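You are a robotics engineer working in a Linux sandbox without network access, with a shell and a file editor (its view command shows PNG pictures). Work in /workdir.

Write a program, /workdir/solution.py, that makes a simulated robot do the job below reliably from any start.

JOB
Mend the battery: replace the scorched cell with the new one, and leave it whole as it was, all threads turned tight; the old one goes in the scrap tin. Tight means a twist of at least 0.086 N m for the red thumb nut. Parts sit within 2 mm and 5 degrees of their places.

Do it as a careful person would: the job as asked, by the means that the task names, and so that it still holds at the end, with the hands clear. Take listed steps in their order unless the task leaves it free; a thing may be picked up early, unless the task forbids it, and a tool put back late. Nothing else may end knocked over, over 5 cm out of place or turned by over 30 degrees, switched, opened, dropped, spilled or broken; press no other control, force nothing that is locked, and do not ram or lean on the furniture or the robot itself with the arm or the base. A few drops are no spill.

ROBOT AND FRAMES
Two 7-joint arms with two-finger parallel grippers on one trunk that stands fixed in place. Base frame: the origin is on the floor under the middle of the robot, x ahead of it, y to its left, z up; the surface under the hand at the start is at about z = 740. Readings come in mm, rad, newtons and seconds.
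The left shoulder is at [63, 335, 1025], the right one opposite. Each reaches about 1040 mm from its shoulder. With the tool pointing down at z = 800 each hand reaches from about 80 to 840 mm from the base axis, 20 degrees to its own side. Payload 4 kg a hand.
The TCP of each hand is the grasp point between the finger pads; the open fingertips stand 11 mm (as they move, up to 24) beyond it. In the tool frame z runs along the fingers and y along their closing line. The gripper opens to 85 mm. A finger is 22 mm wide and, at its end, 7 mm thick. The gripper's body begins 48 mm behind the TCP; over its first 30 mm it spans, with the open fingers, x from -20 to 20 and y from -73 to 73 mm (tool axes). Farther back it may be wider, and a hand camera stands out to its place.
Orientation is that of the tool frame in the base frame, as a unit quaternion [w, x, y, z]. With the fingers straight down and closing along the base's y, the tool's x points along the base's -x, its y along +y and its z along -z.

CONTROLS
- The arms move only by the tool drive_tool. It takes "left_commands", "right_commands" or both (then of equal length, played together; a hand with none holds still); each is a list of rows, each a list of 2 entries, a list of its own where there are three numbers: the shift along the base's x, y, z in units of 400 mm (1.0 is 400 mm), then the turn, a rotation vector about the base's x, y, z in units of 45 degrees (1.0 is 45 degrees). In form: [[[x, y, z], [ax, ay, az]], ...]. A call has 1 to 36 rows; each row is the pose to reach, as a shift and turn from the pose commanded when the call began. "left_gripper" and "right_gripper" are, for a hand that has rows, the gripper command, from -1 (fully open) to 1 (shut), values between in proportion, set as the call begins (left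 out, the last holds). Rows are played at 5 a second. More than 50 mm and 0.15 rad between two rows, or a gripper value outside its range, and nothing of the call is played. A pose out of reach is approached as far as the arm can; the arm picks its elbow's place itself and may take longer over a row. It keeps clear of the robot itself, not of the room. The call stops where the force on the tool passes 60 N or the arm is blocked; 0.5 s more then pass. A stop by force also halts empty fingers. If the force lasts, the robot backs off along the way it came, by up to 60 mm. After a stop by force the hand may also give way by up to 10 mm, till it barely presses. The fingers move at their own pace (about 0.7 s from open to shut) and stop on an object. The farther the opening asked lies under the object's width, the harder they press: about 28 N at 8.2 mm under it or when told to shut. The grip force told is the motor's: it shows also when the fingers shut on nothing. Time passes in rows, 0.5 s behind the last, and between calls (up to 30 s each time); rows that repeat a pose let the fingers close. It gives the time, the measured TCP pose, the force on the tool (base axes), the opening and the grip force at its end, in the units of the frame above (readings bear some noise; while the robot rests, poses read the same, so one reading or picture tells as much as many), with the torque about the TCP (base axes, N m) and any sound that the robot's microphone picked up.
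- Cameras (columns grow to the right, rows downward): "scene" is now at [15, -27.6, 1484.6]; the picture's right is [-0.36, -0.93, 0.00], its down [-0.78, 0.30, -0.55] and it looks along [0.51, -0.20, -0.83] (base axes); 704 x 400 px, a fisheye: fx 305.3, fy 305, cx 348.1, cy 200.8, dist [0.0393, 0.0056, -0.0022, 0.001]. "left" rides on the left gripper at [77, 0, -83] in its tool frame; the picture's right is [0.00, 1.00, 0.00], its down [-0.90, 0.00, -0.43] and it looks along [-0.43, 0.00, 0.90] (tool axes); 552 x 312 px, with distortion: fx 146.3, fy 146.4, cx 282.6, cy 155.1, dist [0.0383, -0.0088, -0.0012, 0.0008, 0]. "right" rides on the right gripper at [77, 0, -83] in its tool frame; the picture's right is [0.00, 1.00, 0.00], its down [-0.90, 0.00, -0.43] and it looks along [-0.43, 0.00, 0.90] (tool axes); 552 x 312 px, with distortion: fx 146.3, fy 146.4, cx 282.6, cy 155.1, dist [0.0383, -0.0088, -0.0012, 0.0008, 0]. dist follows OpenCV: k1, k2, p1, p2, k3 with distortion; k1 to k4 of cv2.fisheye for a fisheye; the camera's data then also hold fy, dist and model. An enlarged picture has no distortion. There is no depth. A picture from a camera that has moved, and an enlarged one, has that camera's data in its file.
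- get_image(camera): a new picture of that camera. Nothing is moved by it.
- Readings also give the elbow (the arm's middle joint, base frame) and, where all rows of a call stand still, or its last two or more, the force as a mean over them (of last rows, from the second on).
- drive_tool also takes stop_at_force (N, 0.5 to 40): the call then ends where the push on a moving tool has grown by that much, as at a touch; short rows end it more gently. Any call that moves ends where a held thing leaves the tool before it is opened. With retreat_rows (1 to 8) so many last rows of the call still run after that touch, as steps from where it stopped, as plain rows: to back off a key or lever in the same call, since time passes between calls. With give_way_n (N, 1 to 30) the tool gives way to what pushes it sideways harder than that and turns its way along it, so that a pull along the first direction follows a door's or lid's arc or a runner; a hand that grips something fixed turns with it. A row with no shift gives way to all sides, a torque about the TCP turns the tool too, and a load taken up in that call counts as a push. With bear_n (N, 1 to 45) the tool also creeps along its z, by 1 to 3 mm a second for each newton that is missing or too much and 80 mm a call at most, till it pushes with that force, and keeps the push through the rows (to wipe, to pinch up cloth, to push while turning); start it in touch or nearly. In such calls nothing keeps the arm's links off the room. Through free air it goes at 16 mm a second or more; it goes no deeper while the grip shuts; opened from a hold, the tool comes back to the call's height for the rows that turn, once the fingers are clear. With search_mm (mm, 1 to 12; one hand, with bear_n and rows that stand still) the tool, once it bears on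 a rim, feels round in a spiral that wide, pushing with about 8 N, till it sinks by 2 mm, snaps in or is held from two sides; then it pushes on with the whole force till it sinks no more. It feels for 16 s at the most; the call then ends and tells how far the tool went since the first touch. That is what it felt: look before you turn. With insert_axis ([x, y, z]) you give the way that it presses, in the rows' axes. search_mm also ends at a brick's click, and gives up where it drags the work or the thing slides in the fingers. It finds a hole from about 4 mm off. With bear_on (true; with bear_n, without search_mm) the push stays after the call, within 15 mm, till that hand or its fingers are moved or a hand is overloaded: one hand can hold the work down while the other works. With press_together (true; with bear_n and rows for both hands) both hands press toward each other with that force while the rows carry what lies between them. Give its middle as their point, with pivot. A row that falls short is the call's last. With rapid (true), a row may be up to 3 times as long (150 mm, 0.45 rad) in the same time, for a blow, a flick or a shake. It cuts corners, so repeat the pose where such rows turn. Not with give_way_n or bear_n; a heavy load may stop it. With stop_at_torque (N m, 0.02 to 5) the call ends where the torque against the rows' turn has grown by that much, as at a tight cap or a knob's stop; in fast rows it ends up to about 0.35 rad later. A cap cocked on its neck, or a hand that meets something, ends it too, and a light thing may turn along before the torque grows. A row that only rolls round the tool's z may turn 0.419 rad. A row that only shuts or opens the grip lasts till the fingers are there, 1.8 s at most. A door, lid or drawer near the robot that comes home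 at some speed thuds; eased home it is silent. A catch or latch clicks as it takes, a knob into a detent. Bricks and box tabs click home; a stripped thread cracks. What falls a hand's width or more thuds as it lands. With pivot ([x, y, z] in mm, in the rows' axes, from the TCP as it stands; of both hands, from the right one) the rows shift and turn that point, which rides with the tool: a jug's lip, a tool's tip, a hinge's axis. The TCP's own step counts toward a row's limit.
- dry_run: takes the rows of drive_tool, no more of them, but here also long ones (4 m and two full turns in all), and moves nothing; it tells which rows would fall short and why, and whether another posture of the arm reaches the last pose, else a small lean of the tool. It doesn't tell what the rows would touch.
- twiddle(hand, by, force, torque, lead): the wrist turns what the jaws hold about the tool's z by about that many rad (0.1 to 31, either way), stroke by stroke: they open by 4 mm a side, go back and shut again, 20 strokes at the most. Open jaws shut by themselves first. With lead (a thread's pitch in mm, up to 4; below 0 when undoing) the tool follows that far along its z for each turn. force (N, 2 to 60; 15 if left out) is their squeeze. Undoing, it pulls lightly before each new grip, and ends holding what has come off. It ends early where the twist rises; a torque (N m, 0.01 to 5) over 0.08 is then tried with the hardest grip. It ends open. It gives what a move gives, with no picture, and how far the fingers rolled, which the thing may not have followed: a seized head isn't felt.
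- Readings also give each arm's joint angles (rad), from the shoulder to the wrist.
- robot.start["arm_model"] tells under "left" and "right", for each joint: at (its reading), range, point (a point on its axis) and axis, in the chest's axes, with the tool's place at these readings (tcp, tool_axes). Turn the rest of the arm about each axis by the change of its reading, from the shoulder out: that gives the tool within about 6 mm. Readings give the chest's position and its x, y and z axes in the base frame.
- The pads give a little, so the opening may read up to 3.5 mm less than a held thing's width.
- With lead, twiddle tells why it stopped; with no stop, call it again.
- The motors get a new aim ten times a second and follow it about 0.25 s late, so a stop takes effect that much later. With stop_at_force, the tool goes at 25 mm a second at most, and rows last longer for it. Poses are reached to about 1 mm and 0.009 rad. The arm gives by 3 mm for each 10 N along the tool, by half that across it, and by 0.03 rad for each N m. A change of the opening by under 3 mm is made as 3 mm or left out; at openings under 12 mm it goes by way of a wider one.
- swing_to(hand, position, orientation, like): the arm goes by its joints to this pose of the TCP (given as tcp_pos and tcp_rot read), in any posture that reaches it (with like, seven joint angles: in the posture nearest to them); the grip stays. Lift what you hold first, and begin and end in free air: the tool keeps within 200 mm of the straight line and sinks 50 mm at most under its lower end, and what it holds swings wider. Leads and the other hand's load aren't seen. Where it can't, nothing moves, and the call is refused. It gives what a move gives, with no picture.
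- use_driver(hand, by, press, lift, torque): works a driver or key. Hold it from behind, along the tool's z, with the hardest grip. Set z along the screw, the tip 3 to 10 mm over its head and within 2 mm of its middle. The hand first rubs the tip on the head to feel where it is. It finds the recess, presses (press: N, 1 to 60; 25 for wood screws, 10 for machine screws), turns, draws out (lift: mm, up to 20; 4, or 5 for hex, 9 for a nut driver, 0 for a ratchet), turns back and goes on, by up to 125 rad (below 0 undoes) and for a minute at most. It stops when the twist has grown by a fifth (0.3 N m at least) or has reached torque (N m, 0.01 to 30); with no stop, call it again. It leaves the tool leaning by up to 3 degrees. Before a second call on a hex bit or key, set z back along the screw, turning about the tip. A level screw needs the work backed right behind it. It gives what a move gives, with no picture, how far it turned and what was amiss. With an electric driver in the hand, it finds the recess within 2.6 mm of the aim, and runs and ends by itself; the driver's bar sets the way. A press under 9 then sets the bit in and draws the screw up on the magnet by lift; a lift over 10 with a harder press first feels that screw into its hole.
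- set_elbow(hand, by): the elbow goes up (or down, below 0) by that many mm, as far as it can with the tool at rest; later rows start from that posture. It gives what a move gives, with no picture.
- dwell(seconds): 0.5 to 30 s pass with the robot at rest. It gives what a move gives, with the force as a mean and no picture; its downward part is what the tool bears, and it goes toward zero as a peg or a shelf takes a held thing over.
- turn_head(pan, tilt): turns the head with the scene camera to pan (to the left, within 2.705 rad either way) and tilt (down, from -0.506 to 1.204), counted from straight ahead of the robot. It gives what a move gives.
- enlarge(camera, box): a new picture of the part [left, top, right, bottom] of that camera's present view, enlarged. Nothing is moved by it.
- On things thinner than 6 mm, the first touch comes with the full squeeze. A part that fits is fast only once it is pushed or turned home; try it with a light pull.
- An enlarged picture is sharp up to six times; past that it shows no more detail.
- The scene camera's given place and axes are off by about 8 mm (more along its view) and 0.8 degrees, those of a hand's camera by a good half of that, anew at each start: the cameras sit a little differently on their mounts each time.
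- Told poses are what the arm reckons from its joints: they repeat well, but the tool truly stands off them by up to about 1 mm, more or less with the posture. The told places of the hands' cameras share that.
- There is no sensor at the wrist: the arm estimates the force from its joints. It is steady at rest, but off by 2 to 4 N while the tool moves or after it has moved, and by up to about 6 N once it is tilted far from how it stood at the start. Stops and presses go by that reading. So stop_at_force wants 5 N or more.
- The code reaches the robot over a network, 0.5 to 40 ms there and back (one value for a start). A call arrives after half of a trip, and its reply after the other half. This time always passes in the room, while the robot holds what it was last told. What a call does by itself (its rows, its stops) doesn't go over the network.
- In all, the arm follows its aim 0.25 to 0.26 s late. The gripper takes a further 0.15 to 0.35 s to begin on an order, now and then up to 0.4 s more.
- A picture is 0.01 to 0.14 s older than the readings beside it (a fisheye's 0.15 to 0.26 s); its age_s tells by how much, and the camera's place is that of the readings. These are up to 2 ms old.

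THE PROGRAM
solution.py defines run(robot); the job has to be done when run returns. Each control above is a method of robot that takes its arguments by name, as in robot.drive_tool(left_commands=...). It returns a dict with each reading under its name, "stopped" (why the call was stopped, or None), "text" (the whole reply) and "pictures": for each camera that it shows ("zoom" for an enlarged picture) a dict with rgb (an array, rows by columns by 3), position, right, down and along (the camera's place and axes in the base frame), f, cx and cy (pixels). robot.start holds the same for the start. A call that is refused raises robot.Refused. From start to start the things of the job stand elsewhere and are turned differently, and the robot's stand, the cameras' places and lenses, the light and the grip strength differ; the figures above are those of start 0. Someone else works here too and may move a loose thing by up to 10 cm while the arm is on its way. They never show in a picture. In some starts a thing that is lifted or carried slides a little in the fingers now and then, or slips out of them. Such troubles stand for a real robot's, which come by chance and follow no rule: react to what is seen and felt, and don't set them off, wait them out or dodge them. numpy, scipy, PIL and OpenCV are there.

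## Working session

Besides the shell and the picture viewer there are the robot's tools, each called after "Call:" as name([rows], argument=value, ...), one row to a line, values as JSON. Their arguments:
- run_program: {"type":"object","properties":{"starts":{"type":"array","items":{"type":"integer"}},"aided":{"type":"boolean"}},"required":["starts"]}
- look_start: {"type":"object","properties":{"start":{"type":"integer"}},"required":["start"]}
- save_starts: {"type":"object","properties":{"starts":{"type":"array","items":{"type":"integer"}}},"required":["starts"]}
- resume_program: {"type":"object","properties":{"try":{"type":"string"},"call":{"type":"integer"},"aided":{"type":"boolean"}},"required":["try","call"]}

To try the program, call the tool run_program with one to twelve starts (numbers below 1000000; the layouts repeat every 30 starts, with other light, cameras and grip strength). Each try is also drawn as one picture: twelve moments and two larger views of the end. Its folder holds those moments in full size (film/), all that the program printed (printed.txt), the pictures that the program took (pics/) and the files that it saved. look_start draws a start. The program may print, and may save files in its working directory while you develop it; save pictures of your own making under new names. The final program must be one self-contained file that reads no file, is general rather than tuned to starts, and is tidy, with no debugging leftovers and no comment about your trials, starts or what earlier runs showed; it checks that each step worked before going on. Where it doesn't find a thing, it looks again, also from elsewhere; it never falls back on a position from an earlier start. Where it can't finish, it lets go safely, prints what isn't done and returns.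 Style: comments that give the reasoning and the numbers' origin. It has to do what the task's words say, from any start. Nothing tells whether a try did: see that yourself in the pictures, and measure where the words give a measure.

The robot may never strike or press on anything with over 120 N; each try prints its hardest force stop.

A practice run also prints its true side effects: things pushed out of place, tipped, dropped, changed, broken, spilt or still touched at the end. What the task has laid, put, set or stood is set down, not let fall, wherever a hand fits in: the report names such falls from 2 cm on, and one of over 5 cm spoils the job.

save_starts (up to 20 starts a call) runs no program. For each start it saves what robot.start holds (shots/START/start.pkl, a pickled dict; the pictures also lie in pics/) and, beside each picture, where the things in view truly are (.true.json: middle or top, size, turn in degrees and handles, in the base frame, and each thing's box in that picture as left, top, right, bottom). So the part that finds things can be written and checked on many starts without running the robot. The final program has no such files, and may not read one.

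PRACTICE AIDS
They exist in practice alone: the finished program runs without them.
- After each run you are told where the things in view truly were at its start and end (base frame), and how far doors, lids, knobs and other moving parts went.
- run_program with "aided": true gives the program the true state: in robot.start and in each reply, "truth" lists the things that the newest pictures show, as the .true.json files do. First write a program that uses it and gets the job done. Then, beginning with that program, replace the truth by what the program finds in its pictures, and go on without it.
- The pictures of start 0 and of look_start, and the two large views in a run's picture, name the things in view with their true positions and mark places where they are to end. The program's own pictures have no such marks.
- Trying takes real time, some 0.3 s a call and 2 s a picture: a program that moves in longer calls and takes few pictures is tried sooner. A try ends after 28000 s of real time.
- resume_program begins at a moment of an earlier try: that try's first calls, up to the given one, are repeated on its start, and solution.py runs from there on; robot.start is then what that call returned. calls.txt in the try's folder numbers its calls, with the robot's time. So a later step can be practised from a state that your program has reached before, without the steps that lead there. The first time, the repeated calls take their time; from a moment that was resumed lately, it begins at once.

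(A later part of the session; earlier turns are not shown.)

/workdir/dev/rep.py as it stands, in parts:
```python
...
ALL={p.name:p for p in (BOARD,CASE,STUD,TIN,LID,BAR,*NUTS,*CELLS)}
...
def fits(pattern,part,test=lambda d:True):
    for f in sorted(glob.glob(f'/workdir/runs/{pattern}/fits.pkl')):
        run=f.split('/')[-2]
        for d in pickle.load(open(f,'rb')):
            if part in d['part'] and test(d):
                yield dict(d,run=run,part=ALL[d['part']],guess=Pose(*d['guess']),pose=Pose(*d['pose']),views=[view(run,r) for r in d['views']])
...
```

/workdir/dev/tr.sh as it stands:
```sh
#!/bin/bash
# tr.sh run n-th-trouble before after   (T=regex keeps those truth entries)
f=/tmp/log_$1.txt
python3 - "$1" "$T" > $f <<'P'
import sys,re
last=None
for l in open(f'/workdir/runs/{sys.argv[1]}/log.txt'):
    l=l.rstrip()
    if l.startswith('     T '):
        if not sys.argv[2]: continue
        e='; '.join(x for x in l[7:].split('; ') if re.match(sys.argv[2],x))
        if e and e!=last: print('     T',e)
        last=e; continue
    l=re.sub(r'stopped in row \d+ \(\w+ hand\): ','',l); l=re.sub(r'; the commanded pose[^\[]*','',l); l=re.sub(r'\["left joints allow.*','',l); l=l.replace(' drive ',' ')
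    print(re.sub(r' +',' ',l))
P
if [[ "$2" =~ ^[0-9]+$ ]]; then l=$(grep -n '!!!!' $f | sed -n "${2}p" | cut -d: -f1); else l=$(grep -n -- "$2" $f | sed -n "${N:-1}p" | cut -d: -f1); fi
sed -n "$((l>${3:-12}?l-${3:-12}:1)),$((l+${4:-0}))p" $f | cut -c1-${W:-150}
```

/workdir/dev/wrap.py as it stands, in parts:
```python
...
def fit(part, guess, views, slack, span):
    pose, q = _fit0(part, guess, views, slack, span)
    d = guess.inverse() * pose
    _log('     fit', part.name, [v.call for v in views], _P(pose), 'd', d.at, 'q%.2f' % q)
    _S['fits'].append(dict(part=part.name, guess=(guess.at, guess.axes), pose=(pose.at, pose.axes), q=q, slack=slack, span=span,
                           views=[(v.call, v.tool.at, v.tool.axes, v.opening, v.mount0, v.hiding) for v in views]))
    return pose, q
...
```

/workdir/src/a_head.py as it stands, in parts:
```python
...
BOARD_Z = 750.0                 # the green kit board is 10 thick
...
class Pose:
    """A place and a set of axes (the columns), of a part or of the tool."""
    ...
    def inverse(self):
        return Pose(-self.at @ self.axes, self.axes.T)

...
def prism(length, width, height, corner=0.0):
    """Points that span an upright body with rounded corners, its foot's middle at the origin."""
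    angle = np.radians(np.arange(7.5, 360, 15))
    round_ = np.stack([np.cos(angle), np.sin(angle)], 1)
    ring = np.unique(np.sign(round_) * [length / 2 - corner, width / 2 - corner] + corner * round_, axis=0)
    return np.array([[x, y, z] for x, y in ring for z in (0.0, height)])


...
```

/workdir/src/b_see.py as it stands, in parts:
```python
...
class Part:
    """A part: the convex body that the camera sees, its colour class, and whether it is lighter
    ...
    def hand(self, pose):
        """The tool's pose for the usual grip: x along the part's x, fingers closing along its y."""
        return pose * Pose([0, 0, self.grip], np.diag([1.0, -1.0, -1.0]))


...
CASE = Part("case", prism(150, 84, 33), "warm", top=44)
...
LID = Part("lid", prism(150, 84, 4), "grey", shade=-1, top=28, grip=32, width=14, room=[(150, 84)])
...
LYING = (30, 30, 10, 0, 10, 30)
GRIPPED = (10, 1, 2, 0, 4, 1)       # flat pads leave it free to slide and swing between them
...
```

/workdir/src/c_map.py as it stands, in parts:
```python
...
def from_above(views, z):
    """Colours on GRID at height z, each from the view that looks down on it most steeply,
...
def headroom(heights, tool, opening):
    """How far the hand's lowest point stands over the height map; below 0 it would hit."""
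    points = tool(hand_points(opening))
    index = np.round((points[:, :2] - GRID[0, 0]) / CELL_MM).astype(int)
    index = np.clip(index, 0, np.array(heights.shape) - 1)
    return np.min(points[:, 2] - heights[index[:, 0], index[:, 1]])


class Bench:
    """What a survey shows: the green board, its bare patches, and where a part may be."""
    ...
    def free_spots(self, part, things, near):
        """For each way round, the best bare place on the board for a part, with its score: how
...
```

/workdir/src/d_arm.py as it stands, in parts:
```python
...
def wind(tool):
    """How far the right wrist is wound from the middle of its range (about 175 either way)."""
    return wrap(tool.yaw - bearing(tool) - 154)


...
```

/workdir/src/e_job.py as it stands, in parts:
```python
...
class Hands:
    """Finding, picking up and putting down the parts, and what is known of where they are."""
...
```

View /workdir/start0/pics/000_scene.png

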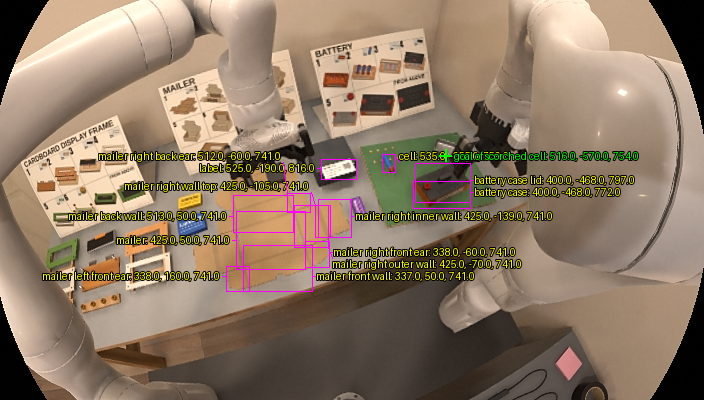

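```bash
cd /workdir && grep -h '!!!!' runs/019_*/log.txt | sed 's/[0-9]\+ //' | sort | uniq -c; for r in 019_start8; do W=170 dev/tr.sh $r 'does not sit' 50 2; done; grep -n 'commanded' runs/019_start8/log.txt | head -3
```

```text
     10 !!!! TROUBLE brace the left hand did not find the case's rim
      2 !!!! TROUBLE check_grasp the scorched cell does not lie in the fingers as it should
     15 !!!! TROUBLE fit the new cell the new cell does not sit in its clips
      1 !!!! TROUBLE put the scorched cell in the tin the scorched cell did not get to the tin's floor
      6 !!!! TROUBLE put_down there is no room for the lid
      1 !!!! TROUBLE put_down there is no room for the scorched cell
 374 695s r 672.4 -335.3 798.9 y74.2 t1.1 w64.8 F [-0.8 0.7 -2.1] j7 -89 ey -261
 375 696s r 672.7 -335.2 856.2 y74.2 t1.1 w64.8 F [-0.9 1.4 -1.1] j7 -90 ey -264
 > parking new cell -0.5 0.0 15.8 y-89.8 t0.3
 < parking 566.0 -600.0 759.0 y-139.8 t0.0
 > put_down 566.0 -600.0 759.0 y-139.8 t0.0
 > lower 566.0 -600.0 759.0 y-139.8 t0.0
 376 699s r 565.3 -600.2 856.0 y130.1 t0.2 w64.8 F [-1.3 0. -1.6] j7 -13 ey -438
 377 702s r 566.6 -600.8 786.2 y130.5 t0.2 w64.8 F [-1.7 0.4 -0.7] j7 -11 ey -451 g9.0
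 378 704s r 566.8 -599.9 784.0 y130.5 t0.6 w64.8 F [-0.7 0.1 -0.5] j7 -12 ey -449 g9.0
 379 705s r 566.1 -600.4 780.4 y130.5 t0.1 w64.8 F [-2. 0.9 0.5] j7 -11 ey -452 g9.0
 380 707s r 566.6 -600.6 775.6 y130.5 t0.1 w64.8 F [-0.9 1.6 0.1] j7 -11 ey -453 g9.0 STOP force
 381 708s r 566.4 -600.2 775.5 y130.6 t0.3 w64.8 F [-1.7 1.1 0.9] j7 -11 ey -452 g9.0 STOP force
 < lower 0.7260246884895878
 off [0. 0.1 0.7]
 382 709s r 566.4 -600.2 775.4 y130.6 t0.3 w74.0 F [-1.3 0.6 0.1] j7 -11 ey -452
 383 711s r 565.7 -600.4 856.1 y130.5 t0.3 w74.0 F [-0.3 0.2 -0.2] j7 -13 ey -438
 > find new cell
 384 714s r 566.6 -599.8 855.3 y40.3 t0.2 w40.0 F [-1.7 0.8 -0.8] j7 -91 ey -389
 fit new cell [385] 565.3 -599.9 759.0 y-140.0 t0.0 d [ 0.6 -0.4 0. ] q0.84
 386 715s r 520.3 -546.5 856.0 y40.4 t0.1 w40.0 F [-0.1 1.8 -0.8] j7 -90 ey -351
 fit new cell [385, 387] 564.6 -600.5 760.0 y-140.0 t0.2 d [ 0.9 -0. 1. ] q0.81
 < find 564.6 -600.5 760.0 y-140.0 t0.2
 > pick new cell 564.6 -600.5 760.0 y-140.0 t0.2 564.7 -600.4 779.0 y40.0 t0.2 18.3
 388 716s r 564.2 -600.3 855.8 y40.1 t0.4 w26.9 F [-1.4 1.5 -0.5] j7 -91 ey -389
 389 720s r 565.3 -600.3 789.6 y40.1 t0.4 w26.9 F [-1.3 0.5 1. ] j7 -89 ey -396 g9.0
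 390 722s r 564.5 -601.0 778.6 y40.1 t0.4 w26.9 F [-0.3 0.2 2.1] j7 -89 ey -400 g9.0
 391 723s r 564.5 -601.0 778.8 y40.1 t0.4 w18.0 F [-0.4 0.6 1.8] j7 -89 ey -400
 392 726s r 565.4 -600.5 803.0 y40.1 t0.4 w18.0 F [ 0. 0.4 -1.4] j7 -89 ey -396
 393 727s r 564.7 -600.8 856.0 y40.1 t0.4 w18.0 F [-2.4 0.9 -1.1] j7 -91 ey -390
 394 732s r 464.5 -512.0 856.5 y-170.2 t0.3 w18.0 F [-0.3 -0.1 -0.4] j7 33 ey -430
 > find case
 395 732s r 463.7 -511.1 855.2 y-170.2 t0.5 w18.0 F [-1. 0. -0.8] j7 33 ey -430
 fit case [396] 465.2 -514.5 750.0 y-79.2 t0.0 d [2.7 0.8 0. ] q0.98
 < find 465.2 -514.5 750.0 y-79.2 t0.0
 > check_grasp
 fit new cell [397] 461.5 -510.7 836.4 y9.6 t3.1 d [-1.7 0.8 -0. ] q0.95
 grasp [-2.2 -0.8 18.8] [0.2 2.7 0.2]
 > lower 465.2 -514.5 765.0 y10.8 t0.0
 398 734s r 468.8 -515.2 856.0 y-168.9 t3.0 w18.0 F [-1.6 -0.1 -0.6] j7 32 ey -429
 399 736s r 468.1 -514.2 811.9 y-168.9 t2.5 w18.0 F [-0.9 1.5 -0.2] j7 32 ey -439 g9.0
 400 737s r 468.6 -514.5 808.4 y-168.9 t2.5 w18.0 F [-1.4 0.8 0. ] j7 32 ey -441 g9.0
 401 738s r 468.7 -514.8 805.8 y-168.8 t2.9 w18.0 F [-2.8 1.2 0.9] j7 31 ey -439 g9.0
 402 742s r 468.5 -514.8 784.1 y-169.3 t2.7 w18.0 F [-4.2 2.8 18.4] j7 31 ey -445 g22 ['heard: snap']
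 < lower 0.43116426866720303
 off [ 0.1 -0.2 0.4]
 403 744s r 468.1 -514.8 784.2 y-169.4 t2.7 w26.9 F [-0.5 1. 0.7] j7 31 ey -445
 404 746s r 467.7 -514.6 846.7 y-169.4 t2.8 w26.9 F [-1. 0. -0.4] j7 32 ey -432
 405 746s r 468.6 -514.7 856.6 y-169.3 t3.1 w26.9 F [-1.1 0.7 -0.3] j7 31 ey -427
 406 748s r 451.5 -517.1 814.3 y-169.1 t0.4 w0.0 F [-0.1 1.6 -1.4] j7 34 ey -445
 407 751s r 451.7 -517.4 797.2 y-169.1 t0.3 w0.0 F [-6. 3.8 16.5] j7 35 ey -452 g20
!!!! TROUBLE 407 fit the new cell the new cell does not sit in its clips
 > free_hands
 408 753s r 451.6 -517.3 796.7 y-169.2 t0.2 w26.9 F [-1.6 1. 0.4] j7 35 ey -452
239: 115 199s r drive 407.8 -620.6 775.3 y65.6 t0.3 w21.2 F [-1.2  0.6  1.4] j7 -52 ey -453 g9.0 STOP stopped in row 7 (right hand): force; the commanded pose now lies on the row's line, as far along as 
241: 116 200s r drive 407.7 -620.8 775.3 y65.2 t0.2 w21.2 F [-1.5  0.1  1.3] j7 -52 ey -455 g9.0 STOP stopped in row 4 (right hand): force; the commanded pose now lies on the row's line, as far along as 
458: 218 383s r drive 491.5 -635.0 775.7 y25.7 t0.2 w21.6 F [-1.3  0.9  1.2] j7 -93 ey -428 g9.0 STOP stopped in row 7 (right hand): force; the commanded pose now lies on the row's line, as far along as 
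```

```bash
cd /workdir && W=170 dev/tr.sh 019_start4 'did not find the case' 16 12; W=200 dev/tr.sh 019_start23 'REFUSED' 6 2
```

```text
==== 5 put the scorched cell in the tin attempt 0 call 340 t 522.2
 > find scrap tin
 341 525s r 556.0 -526.0 855.1 y30.1 t0.1 w39.9 F [-3. 0.9 0.6] j7 -111 ey -365
 fit scrap tin [342] 558.5 -526.0 750.0 y-156.2 t0.0 d [-2.2 1.2 0. ] q0.47
 < find 558.5 -526.0 750.0 y-156.2 t0.0
 > find_slot
 > find case
 343 528s r 403.4 -565.8 856.0 y86.2 t0.3 w85.1 F [-0.5 0.1 0.2] j7 -50 ey -421
 fit case [344] 403.2 -565.7 750.0 y-93.9 t0.0 d [-0. -0. 0.] q0.99
 < find 403.2 -565.7 750.0 y-93.9 t0.0
 345 531s r 402.9 -566.0 881.0 y175.8 t0.4 w27.7 F [ 0.8 -1.1 -1.6] j7 24 ey -459
 > brace
 346 540s l swing 396.5 -462.2 874.6 y101.0 t55.0 w85.1 F [-2.3 -1.2 2. ] j7 -5 ey 48
 347 541s l 404.7 -510.3 812.0 y101.5 t54.8 w76.6 F [-0.3 0.7 1.5] j7 -2 ey 10
 348 544s l 405.0 -511.2 800.3 y100.7 t55.7 w76.6 F [-1.1 2.1 4.2] j7 -1 ey 10 g9.0 STOP force
 349 546s l 405.9 -512.3 800.5 y101.3 t55.6 w76.9 F [-2.5 2.8 10.4] j7 -2 ey 8 g9.0
!!!! TROUBLE 349 brace the left hand did not find the case's rim
 > free_hands
 > unbrace
 350 546s l 405.3 -510.6 812.3 y101.4 t55.1 w76.6 F [-0.7 -0.1 0.7] j7 -2 ey 10
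 351 548s l 396.1 -462.1 904.8 y100.9 t54.9 w76.6 F [-0.4 0.6 1.5] j7 -3 ey 58
 352 556s l swing 375.1 100.5 1059.4 y0.1 t0.3 w76.6 F [ 0. -0.8 0.2] j7 144 ey 287
==== 5 put the scorched cell in the tin attempt 1 call 352 t 555.9
 > find scrap tin
 353 560s r 559.2 -525.9 857.1 y24.0 t0.2 w40.3 F [-2.4 -0.7 -0.1] j7 -116 ey -357
 fit scrap tin [354] 560.6 -524.7 750.0 y-156.1 t0.0 d [-2.4 -0.3 0. ] q0.44
 355 562s r 559.4 -524.5 855.8 y24.1 t0.2 w40.3 F [-1.6 -1.4 0.1] j7 -116 ey -356
 fit scrap tin [356] 560.4 -524.9 750.0 y-156.2 t0.0 d [0.3 0.1 0. ] q0.52
 < find 560.4 -524.9 750.0 y-156.2 t0.0
 > find case
 259 448s r 406.6 -424.9 856.1 y40.0 t0.2 w85.2 F [ 1.9 -0.2 2.2] j7 -122 ey -370
 fit case [260] 406.5 -425.4 750.0 y-139.9 t0.0 d [ 0. -0.1 0. ] q0.99
 < find 406.5 -425.4 750.0 y-139.9 t0.0
 261 451s r 407.3 -426.0 880.7 y130.1 t0.3 w27.1 F [0.7 1.1 1.7] j7 -45 ey -413
 > brace
 262 swing_to REFUSED it found no way there; nothing moved
 > free_hands
 > unbrace
```

```bash
cd /workdir && W=140 dev/tr.sh 019_start27 '==== 3' 0 26; grep -n "parking" runs/019_start27/log.txt | head -12; python3 - <<'P'
import json,glob
f=sorted(glob.glob('/workdir/shots/27/**/*.true.json',recursive=True))
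for t in json.load(open([x for x in f if 'right' in x][0])): 
    if 'size' in t: print(t['name'],t.get('centre'),t['size'],t.get('yaw'))
P
```

```text
==== 3 take off the lid attempt 0 call 216 t 380.8
 > survey
 217 383s r 498.0 -439.4 1019.7 y90.2 t0.2 w85.1 F [ 0.6 -0.7 0.4] j7 -69 ey -339
 219 385s r 499.4 -579.7 1019.8 y89.9 t0.1 w85.1 F [-0.8 0.2 2.9] j7 -52 ey -395
 fit board [218, 220] 499.7 -540.1 750.0 y-4.1 t0.0 d [-0.4 -1.5 0. ] q0.86
 > find case
 221 387s r 440.4 -466.9 856.2 y75.9 t0.1 w85.1 F [ 0.9 -0.7 1. ] j7 -70 ey -351
 fit lid [222] 437.2 -466.2 783.0 y-100.8 t0.0 d [-0.1 -2.9 0. ] q0.69
 < find 437.2 -466.2 750.0 y-100.8 t0.0
 > parking lid
 < parking 584.0 -492.0 750.0 y-100.8 t0.0
 > pick lid 437.2 -466.2 783.0 y-100.8 t0.0
 223 389s r 437.8 -466.2 856.5 y79.1 t0.0 w26.9 F [ 1.4 -1.2 1.4] j7 -67 ey -353
 224 391s r 436.8 -466.1 824.2 y79.0 t0.1 w26.9 F [ 1.5 -1.4 3.1] j7 -65 ey -360 g9.0
 225 392s r 437.0 -466.8 815.1 y79.4 t0.3 w26.9 F [0.6 0.5 2.5] j7 -65 ey -362 g9.0
 226 394s r 437.0 -466.8 815.2 y79.4 t0.3 w14.1 F [0.8 0.1 2.5] j7 -65 ey -362
 227 397s r 437.4 -466.3 839.7 y79.4 t0.3 w14.1 F [1.1 1.1 2.1] j7 -66 ey -355
 228 398s r 437.1 -466.9 855.6 y79.4 t0.3 w14.1 F [0.6 1.1 1.2] j7 -67 ey -352
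 > put_down 584.0 -492.0 750.0 y-100.8 t0.0
 > lower 584.0 -492.0 750.0 y-100.8 t0.0
 229 399s r 583.8 -491.6 855.3 y79.4 t0.2 w14.1 F [-0.9 -0.2 -0.2] j7 -71 ey -364
 230 402s r 583.9 -492.6 794.8 y79.4 t0.2 w14.1 F [ 0.5 -0.1 1.1] j7 -69 ey -371 g9.0
 231 404s r 583.9 -492.6 791.6 y79.4 t0.2 w14.1 F [ 1.2 -0.7 0.8] j7 -69 ey -371 g9.0
 232 405s r 583.9 -493.2 788.4 y79.5 t0.6 w14.1 F [ 1.9 -0.3 1.5] j7 -69 ey -371 g9.0
 233 406s r 584.1 -493.4 787.8 y79.5 t0.3 w14.1 F [ 1.4 -0.2 2. ] j7 -69 ey -373 g9.0 STOP force
 < lower 5.6000297213061
 off [ 0.4 -0.7 5.6]
46:  > parking left nut
47:  < parking 538.0 -426.0 750.0 y-105.0 t0.0
259:  > parking right nut
260:  < parking 606.0 -596.0 750.0 y-103.9 t0.0
472:  > parking lid
473:  < parking 584.0 -492.0 750.0 y-100.8 t0.0
520:  > parking clamp bar
521:  < parking 492.0 -586.0 750.0 y169.0 t0.0
674:  > parking scorched cell -0.5 0.0 18.9 y180.0 t0.1
675:  < parking 566.0 -664.0 759.0 y-130.7 t0.0
787:  > parking new cell -0.3 0.0 15.4 y90.1 t0.3
788:  < parking 380.0 -606.0 759.0 y-100.7 t0.0
```

```bash
cd /workdir && cat > dev/t3.py <<'P'
exec(open('/workdir/dev/rep.py').read())
F=list(fits('019_start27','board'))
d=[f for f in F if f['views'][0].call==218][0]
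b=Bench(d['views'])
ims=[]
for v in d['views']:
    rgb,_=from_above([v],BOARD_Z); ims.append(rgb[:,:,::-1].astype(np.uint8))
ims.append(np.dstack([b.bare*255]*3).astype(np.uint8))
im=np.hstack([i[::-1,::-1][50:290,50:330] for i in ims]); cv2.imwrite('v/a.png',cv2.resize(im,None,fx=1.9,fy=1.9,interpolation=cv2.INTER_NEAREST))
P
python3 dev/t3.py
```

```text
(no output)
```

View /workdir/v/a.png

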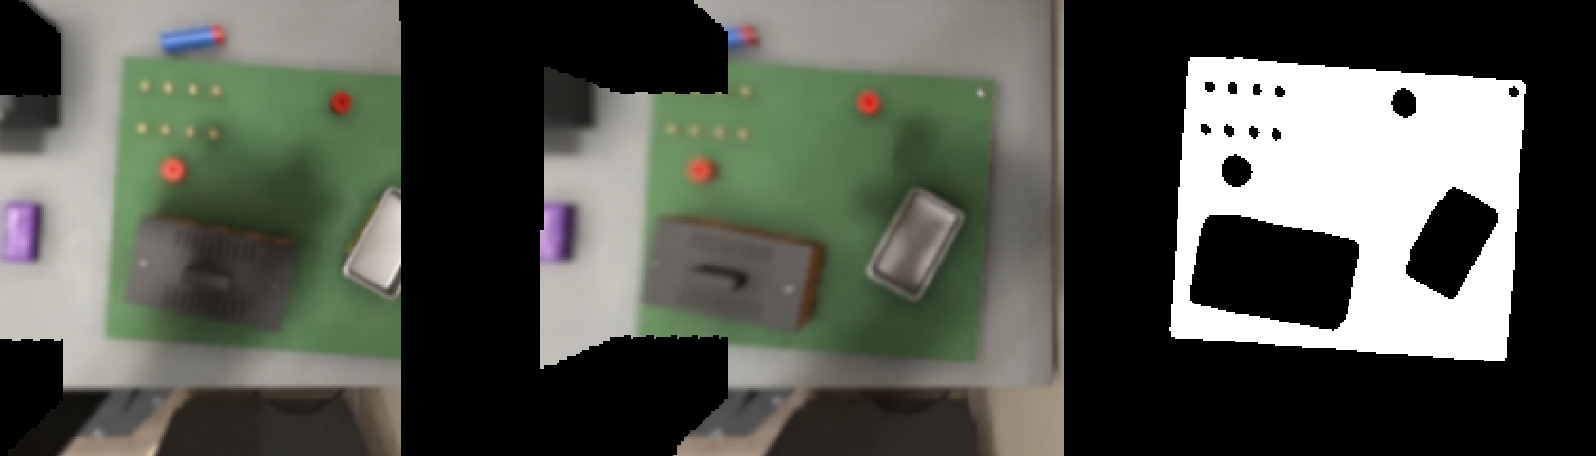

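```bash
cd /workdir && cat > dev/t3.py <<'P'
exec(open('/workdir/dev/rep.py').read())
for _f in sorted(glob.glob('/workdir/src/[de]_*.py')): exec(open(_f).read())
run='019_start27'
F=list(fits(run,'board'))
print([f['views'][0].call for f in F])
st=pickle.load(open(f'runs/{run}/state2.pkl','rb')); print(st['call'],st['fitted'],{k:np.round(v[0]) for k,v in st['things'].items()})
d=[f for f in F if f['views'][0].call>st['call']][0]
h=Hands.__new__(Hands); h.bench=Bench(d['views']); h.things={ALL[n]:Pose(*q) for n,q in st['things'].items()}; h.fitted={ALL[n] for n in st['fitted']}
heights=h.bench.heights(h.things)
for s,p in h.bench.free_spots(LID,h.things,h.things[CASE]):
    t=LID.hand(p); print('%.1f'%s,p.at,round(p.yaw),round(wind(t)),'%.1f'%headroom(heights,t,27))
P
python3 dev/t3.py
```

```text
[5, 18, 118, 218, 237, 331]
116 ['scorched cell', 'lid', 'right nut', 'clamp bar'] {'case': array([ 438., -465.,  750.]), 'left nut': array([ 538., -426.,  750.])}
9.1 [ 568. -524.  750.] 165 -149 7.6
9.1 [ 568. -524.  750.] -15 31 7.6
9.0 [ 572. -536.  750.] -180 -133 7.6
9.0 [ 572. -536.  750.] 0 47 7.6
7.1 [ 566. -562.  750.] -165 -115 7.6
7.1 [ 566. -562.  750.] 15 65 7.6
8.9 [ 564. -558.  750.] -150 -100 7.6
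8.9 [ 564. -558.  750.] 30 80 7.6
8.9 [ 556. -562.  750.] -135 -84 7.6
8.9 [ 556. -562.  750.] 45 96 7.6
9.4 [ 534. -550.  750.] -120 -70 7.6
9.4 [ 534. -550.  750.] 60 110 7.6
9.1 [ 554. -552.  750.] -105 -55 7.6
9.1 [ 554. -552.  750.] 75 125 7.6
9.0 [ 556. -554.  750.] -90 -40 7.6
9.0 [ 556. -554.  750.] 90 140 7.6
8.9 [ 554. -564.  750.] -75 -24 7.6
8.9 [ 554. -564.  750.] 105 156 7.6
8.8 [ 564. -562.  750.] -60 -10 7.6
8.8 [ 564. -562.  750.] 120 170 7.6
8.6 [ 562. -584.  750.] -45 7 7.6
8.6 [ 562. -584.  750.] 135 -173 7.6
8.8 [ 560. -570.  750.] -30 21 7.6
8.8 [ 560. -570.  750.] 150 -159 7.6
```

```bash
cd /workdir && sed -i 's/state2/state3/' dev/t3.py && python3 dev/t3.py | head -20; grep -n -A12 "==== 3" runs/019_start27/log.txt | grep ' T ' | tail -1; diff <(sed -n '/def free_spots/,/return spots/p' runs/019_start27/solution.py) <(sed -n '/def free_spots/,/return spots/p' src/c_map.py)
```

```text
[5, 18, 118, 218, 237, 331]
216 ['scorched cell', 'lid', 'clamp bar'] {'case': array([ 440., -467.,  750.]), 'left nut': array([ 538., -426.,  750.]), 'right nut': array([ 606., -597.,  750.])}
6.8 [ 572. -520.  750.] 166 -148 7.6
6.8 [ 572. -520.  750.] -14 32 7.6
7.3 [ 576. -526.  750.] -179 -133 7.6
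7.3 [ 576. -526.  750.] 1 47 7.6
3.0 [ 572. -536.  750.] -164 -117 7.6
3.0 [ 572. -536.  750.] 16 63 7.6
2.6 [ 568. -542.  750.] -149 -101 7.6
2.6 [ 568. -542.  750.] 31 79 7.6
6.0 [ 548. -558.  750.] -134 -83 7.6
6.0 [ 548. -558.  750.] 46 97 7.6
9.4 [ 538. -550.  750.] -119 -69 7.6
9.4 [ 538. -550.  750.] 61 111 7.6
8.5 [ 548. -550.  750.] -104 -54 7.6
8.5 [ 548. -550.  750.] 76 126 7.6
2.7 [ 542. -548.  750.] -89 -39 7.6
2.7 [ 542. -548.  750.] 91 141 7.6
-3.2 [ 540. -590.  750.] -74 -20 7.6
-3.2 [ 540. -590.  750.] 106 160 7.6
469-     T case 437 -466 772 y-101 t0; lid 437 -465 797 y-101 t0; cell 678 -443 749 y-172 t56; nut 538 -424 756 y-26 t0; nut 607 -596 756 y-27 t0; tin 464 -643 761 y151 t0
```

```bash
cd /workdir && cat > dev/t4.py <<'P'
exec(open('/workdir/dev/rep.py').read())
loose=list(fits('019_*','new cell',lambda d:len(d['views'])==2 and d['q']>0.4))
hand=list(fits('019_*','new cell',lambda d:tuple(d['slack'])==GRIPPED))
for D,L in ((18,65),(18.4,65),(18.4,64),(18.4,66),(18.7,65)):
    part=Part('c',prism(D,D,L,D/2)[:,[2,0,1]]-[L/2,0,0],'cell')
    print(D,L)
    for d in loose:
        p,q=fit(part,d['guess'],d['views'],LYING,8); print('   loose',d['run'],p.at,'t%.1f q%.2f'%(p.tilt,q))
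    for d in hand:
        out=[]
        for sl in ((3,1,8,0,4,1),(3,1,8,0,0,1)):
            p,q=fit(part,d['guess'],d['views'],sl,8); e=d['guess'].inverse()*p
            out+=[e.at,'%.1f q%.2f'%(np.degrees(Rotation.from_matrix(e.axes).as_rotvec())[1],q)]
        print('   hand',d['run'],'%.1f'%(d['views'][0].tool.inverse()*d['guess']).axes[0,0],*out)
P
python3 dev/t4.py
```

```text
18 65
   loose 019_start27 [ 677.96 -444.84  748.93] t0.4 q0.74
   loose 019_start27 [ 380.37 -607.02  760.1 ] t0.8 q0.80
   loose 019_start7 [ 491.22 -317.05  760.9 ] t0.1 q0.80
   loose 019_start8 [ 672.08 -334.96  759.53] t0.8 q0.81
   loose 019_start8 [ 564.62 -600.49  760.04] t0.2 q0.81
   hand 019_start27 1.0 [-3.48 -0.61 -3.73] 1.5 q0.78 [-2.95 -0.63 -2.64] -0.0 q0.80
   hand 019_start7 1.0 [-0.75 -0.01 -2.2 ] -2.6 q0.77 [-1.82  0.02 -4.35] 0.0 q0.83
   hand 019_start8 1.0 [-1.59  0.82  0.12] -2.9 q0.95 [-3.31  0.8  -2.52] -0.0 q0.81
18.4 65
   loose 019_start27 [ 677.98 -444.62  748.08] t1.0 q0.71
   loose 019_start27 [ 380.36 -606.85  759.45] t0.6 q0.80
   loose 019_start7 [ 491.48 -316.91  760.32] t0.0 q0.80
   loose 019_start8 [ 671.83 -334.8   758.97] t0.6 q0.82
   loose 019_start8 [ 564.74 -600.51  759.58] t0.0 q0.82
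   hand 019_start27 1.0 [-4.48 -0.66 -5.66] 3.4 q0.78 [-3.27 -0.59 -3.16] -0.0 q0.82
   hand 019_start7 1.0 [-7.18  0.01 -6.49] -6.6 q0.62 [-2.2  -0.   -4.97] -0.0 q0.81
   hand 019_start8 1.0 [-2.65  0.88 -1.4 ] -1.9 q0.89 [-3.67  0.72 -3.01] 0.0 q0.96
18.4 64
   loose 019_start27 [ 677.91 -444.09  748.1 ] t0.9 q0.71
   loose 019_start27 [ 380.44 -606.37  759.45] t0.6 q0.81
   loose 019_start7 [ 490.56 -316.95  760.12] t1.5 q0.83
   loose 019_start8 [ 671.06 -334.56  758.91] t0.2 q0.82
   loose 019_start8 [ 565.12 -600.19  759.58] t0.0 q0.83
   hand 019_start27 1.0 [-3.64 -0.65 -4.66] 3.9 q0.76 [-2.28 -0.62 -1.86] -0.0 q0.84
   hand 019_start7 1.0 [-1.09 -0.01 -3.35] -0.4 q0.81 [-1.22  0.   -3.62] -0.0 q0.79
   hand 019_start8 1.0 [-1.99  0.83 -0.86] -1.2 q0.95 [-2.66  0.91 -1.91] -0.0 q0.84
18.4 66
   loose 019_start27 [ 678.06 -445.11  748.06] t1.1 q0.69
   loose 019_start27 [ 380.27 -607.34  759.46] t0.6 q0.80
   loose 019_start7 [ 491.99 -316.87  760.33] t0.1 q0.78
   loose 019_start8 [ 672.35 -334.95  758.99] t0.6 q0.80
   loose 019_start8 [ 564.35 -600.84  759.58] t0.0 q0.81
   hand 019_start27 1.0 [-4.84 -0.64 -5.66] 1.6 q0.75 [-4.27 -0.66 -4.47] -0.0 q0.80
   hand 019_start7 1.0 [-7.53 -0.02 -7.1 ] -6.9 q0.60 [-3.16  0.01 -6.31] -0.0 q0.85
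   hand 019_start8 1.0 [-3.38  0.81 -2.08] -2.3 q0.88 [-4.72  0.59 -4.14] 0.0 q0.84
18.7 65
   loose 019_start27 [ 678.02 -444.38  747.5 ] t1.1 q0.68
   loose 019_start27 [ 380.33 -606.74  759.13] t0.7 q0.80
   loose 019_start7 [ 491.62 -316.84  760.01] t0.1 q0.77
   loose 019_start8 [ 671.79 -334.75  758.74] t0.4 q0.79
   loose 019_start8 [ 564.75 -600.55  759.35] t0.1 q0.80
   hand 019_start27 1.0 [-5.12 -0.7  -6.86] 4.6 q0.80 [-3.54 -0.78 -3.57] 0.0 q0.69
   hand 019_start7 1.0 [-8.33  0.03 -8.3 ] -5.5 q0.67 [-2.48 -0.01 -5.44] 0.0 q0.77
   hand 019_start8 1.0 [-3.5   0.8  -2.66] -0.9 q0.98 [-3.99  0.87 -3.43] -0.0 q0.84
```

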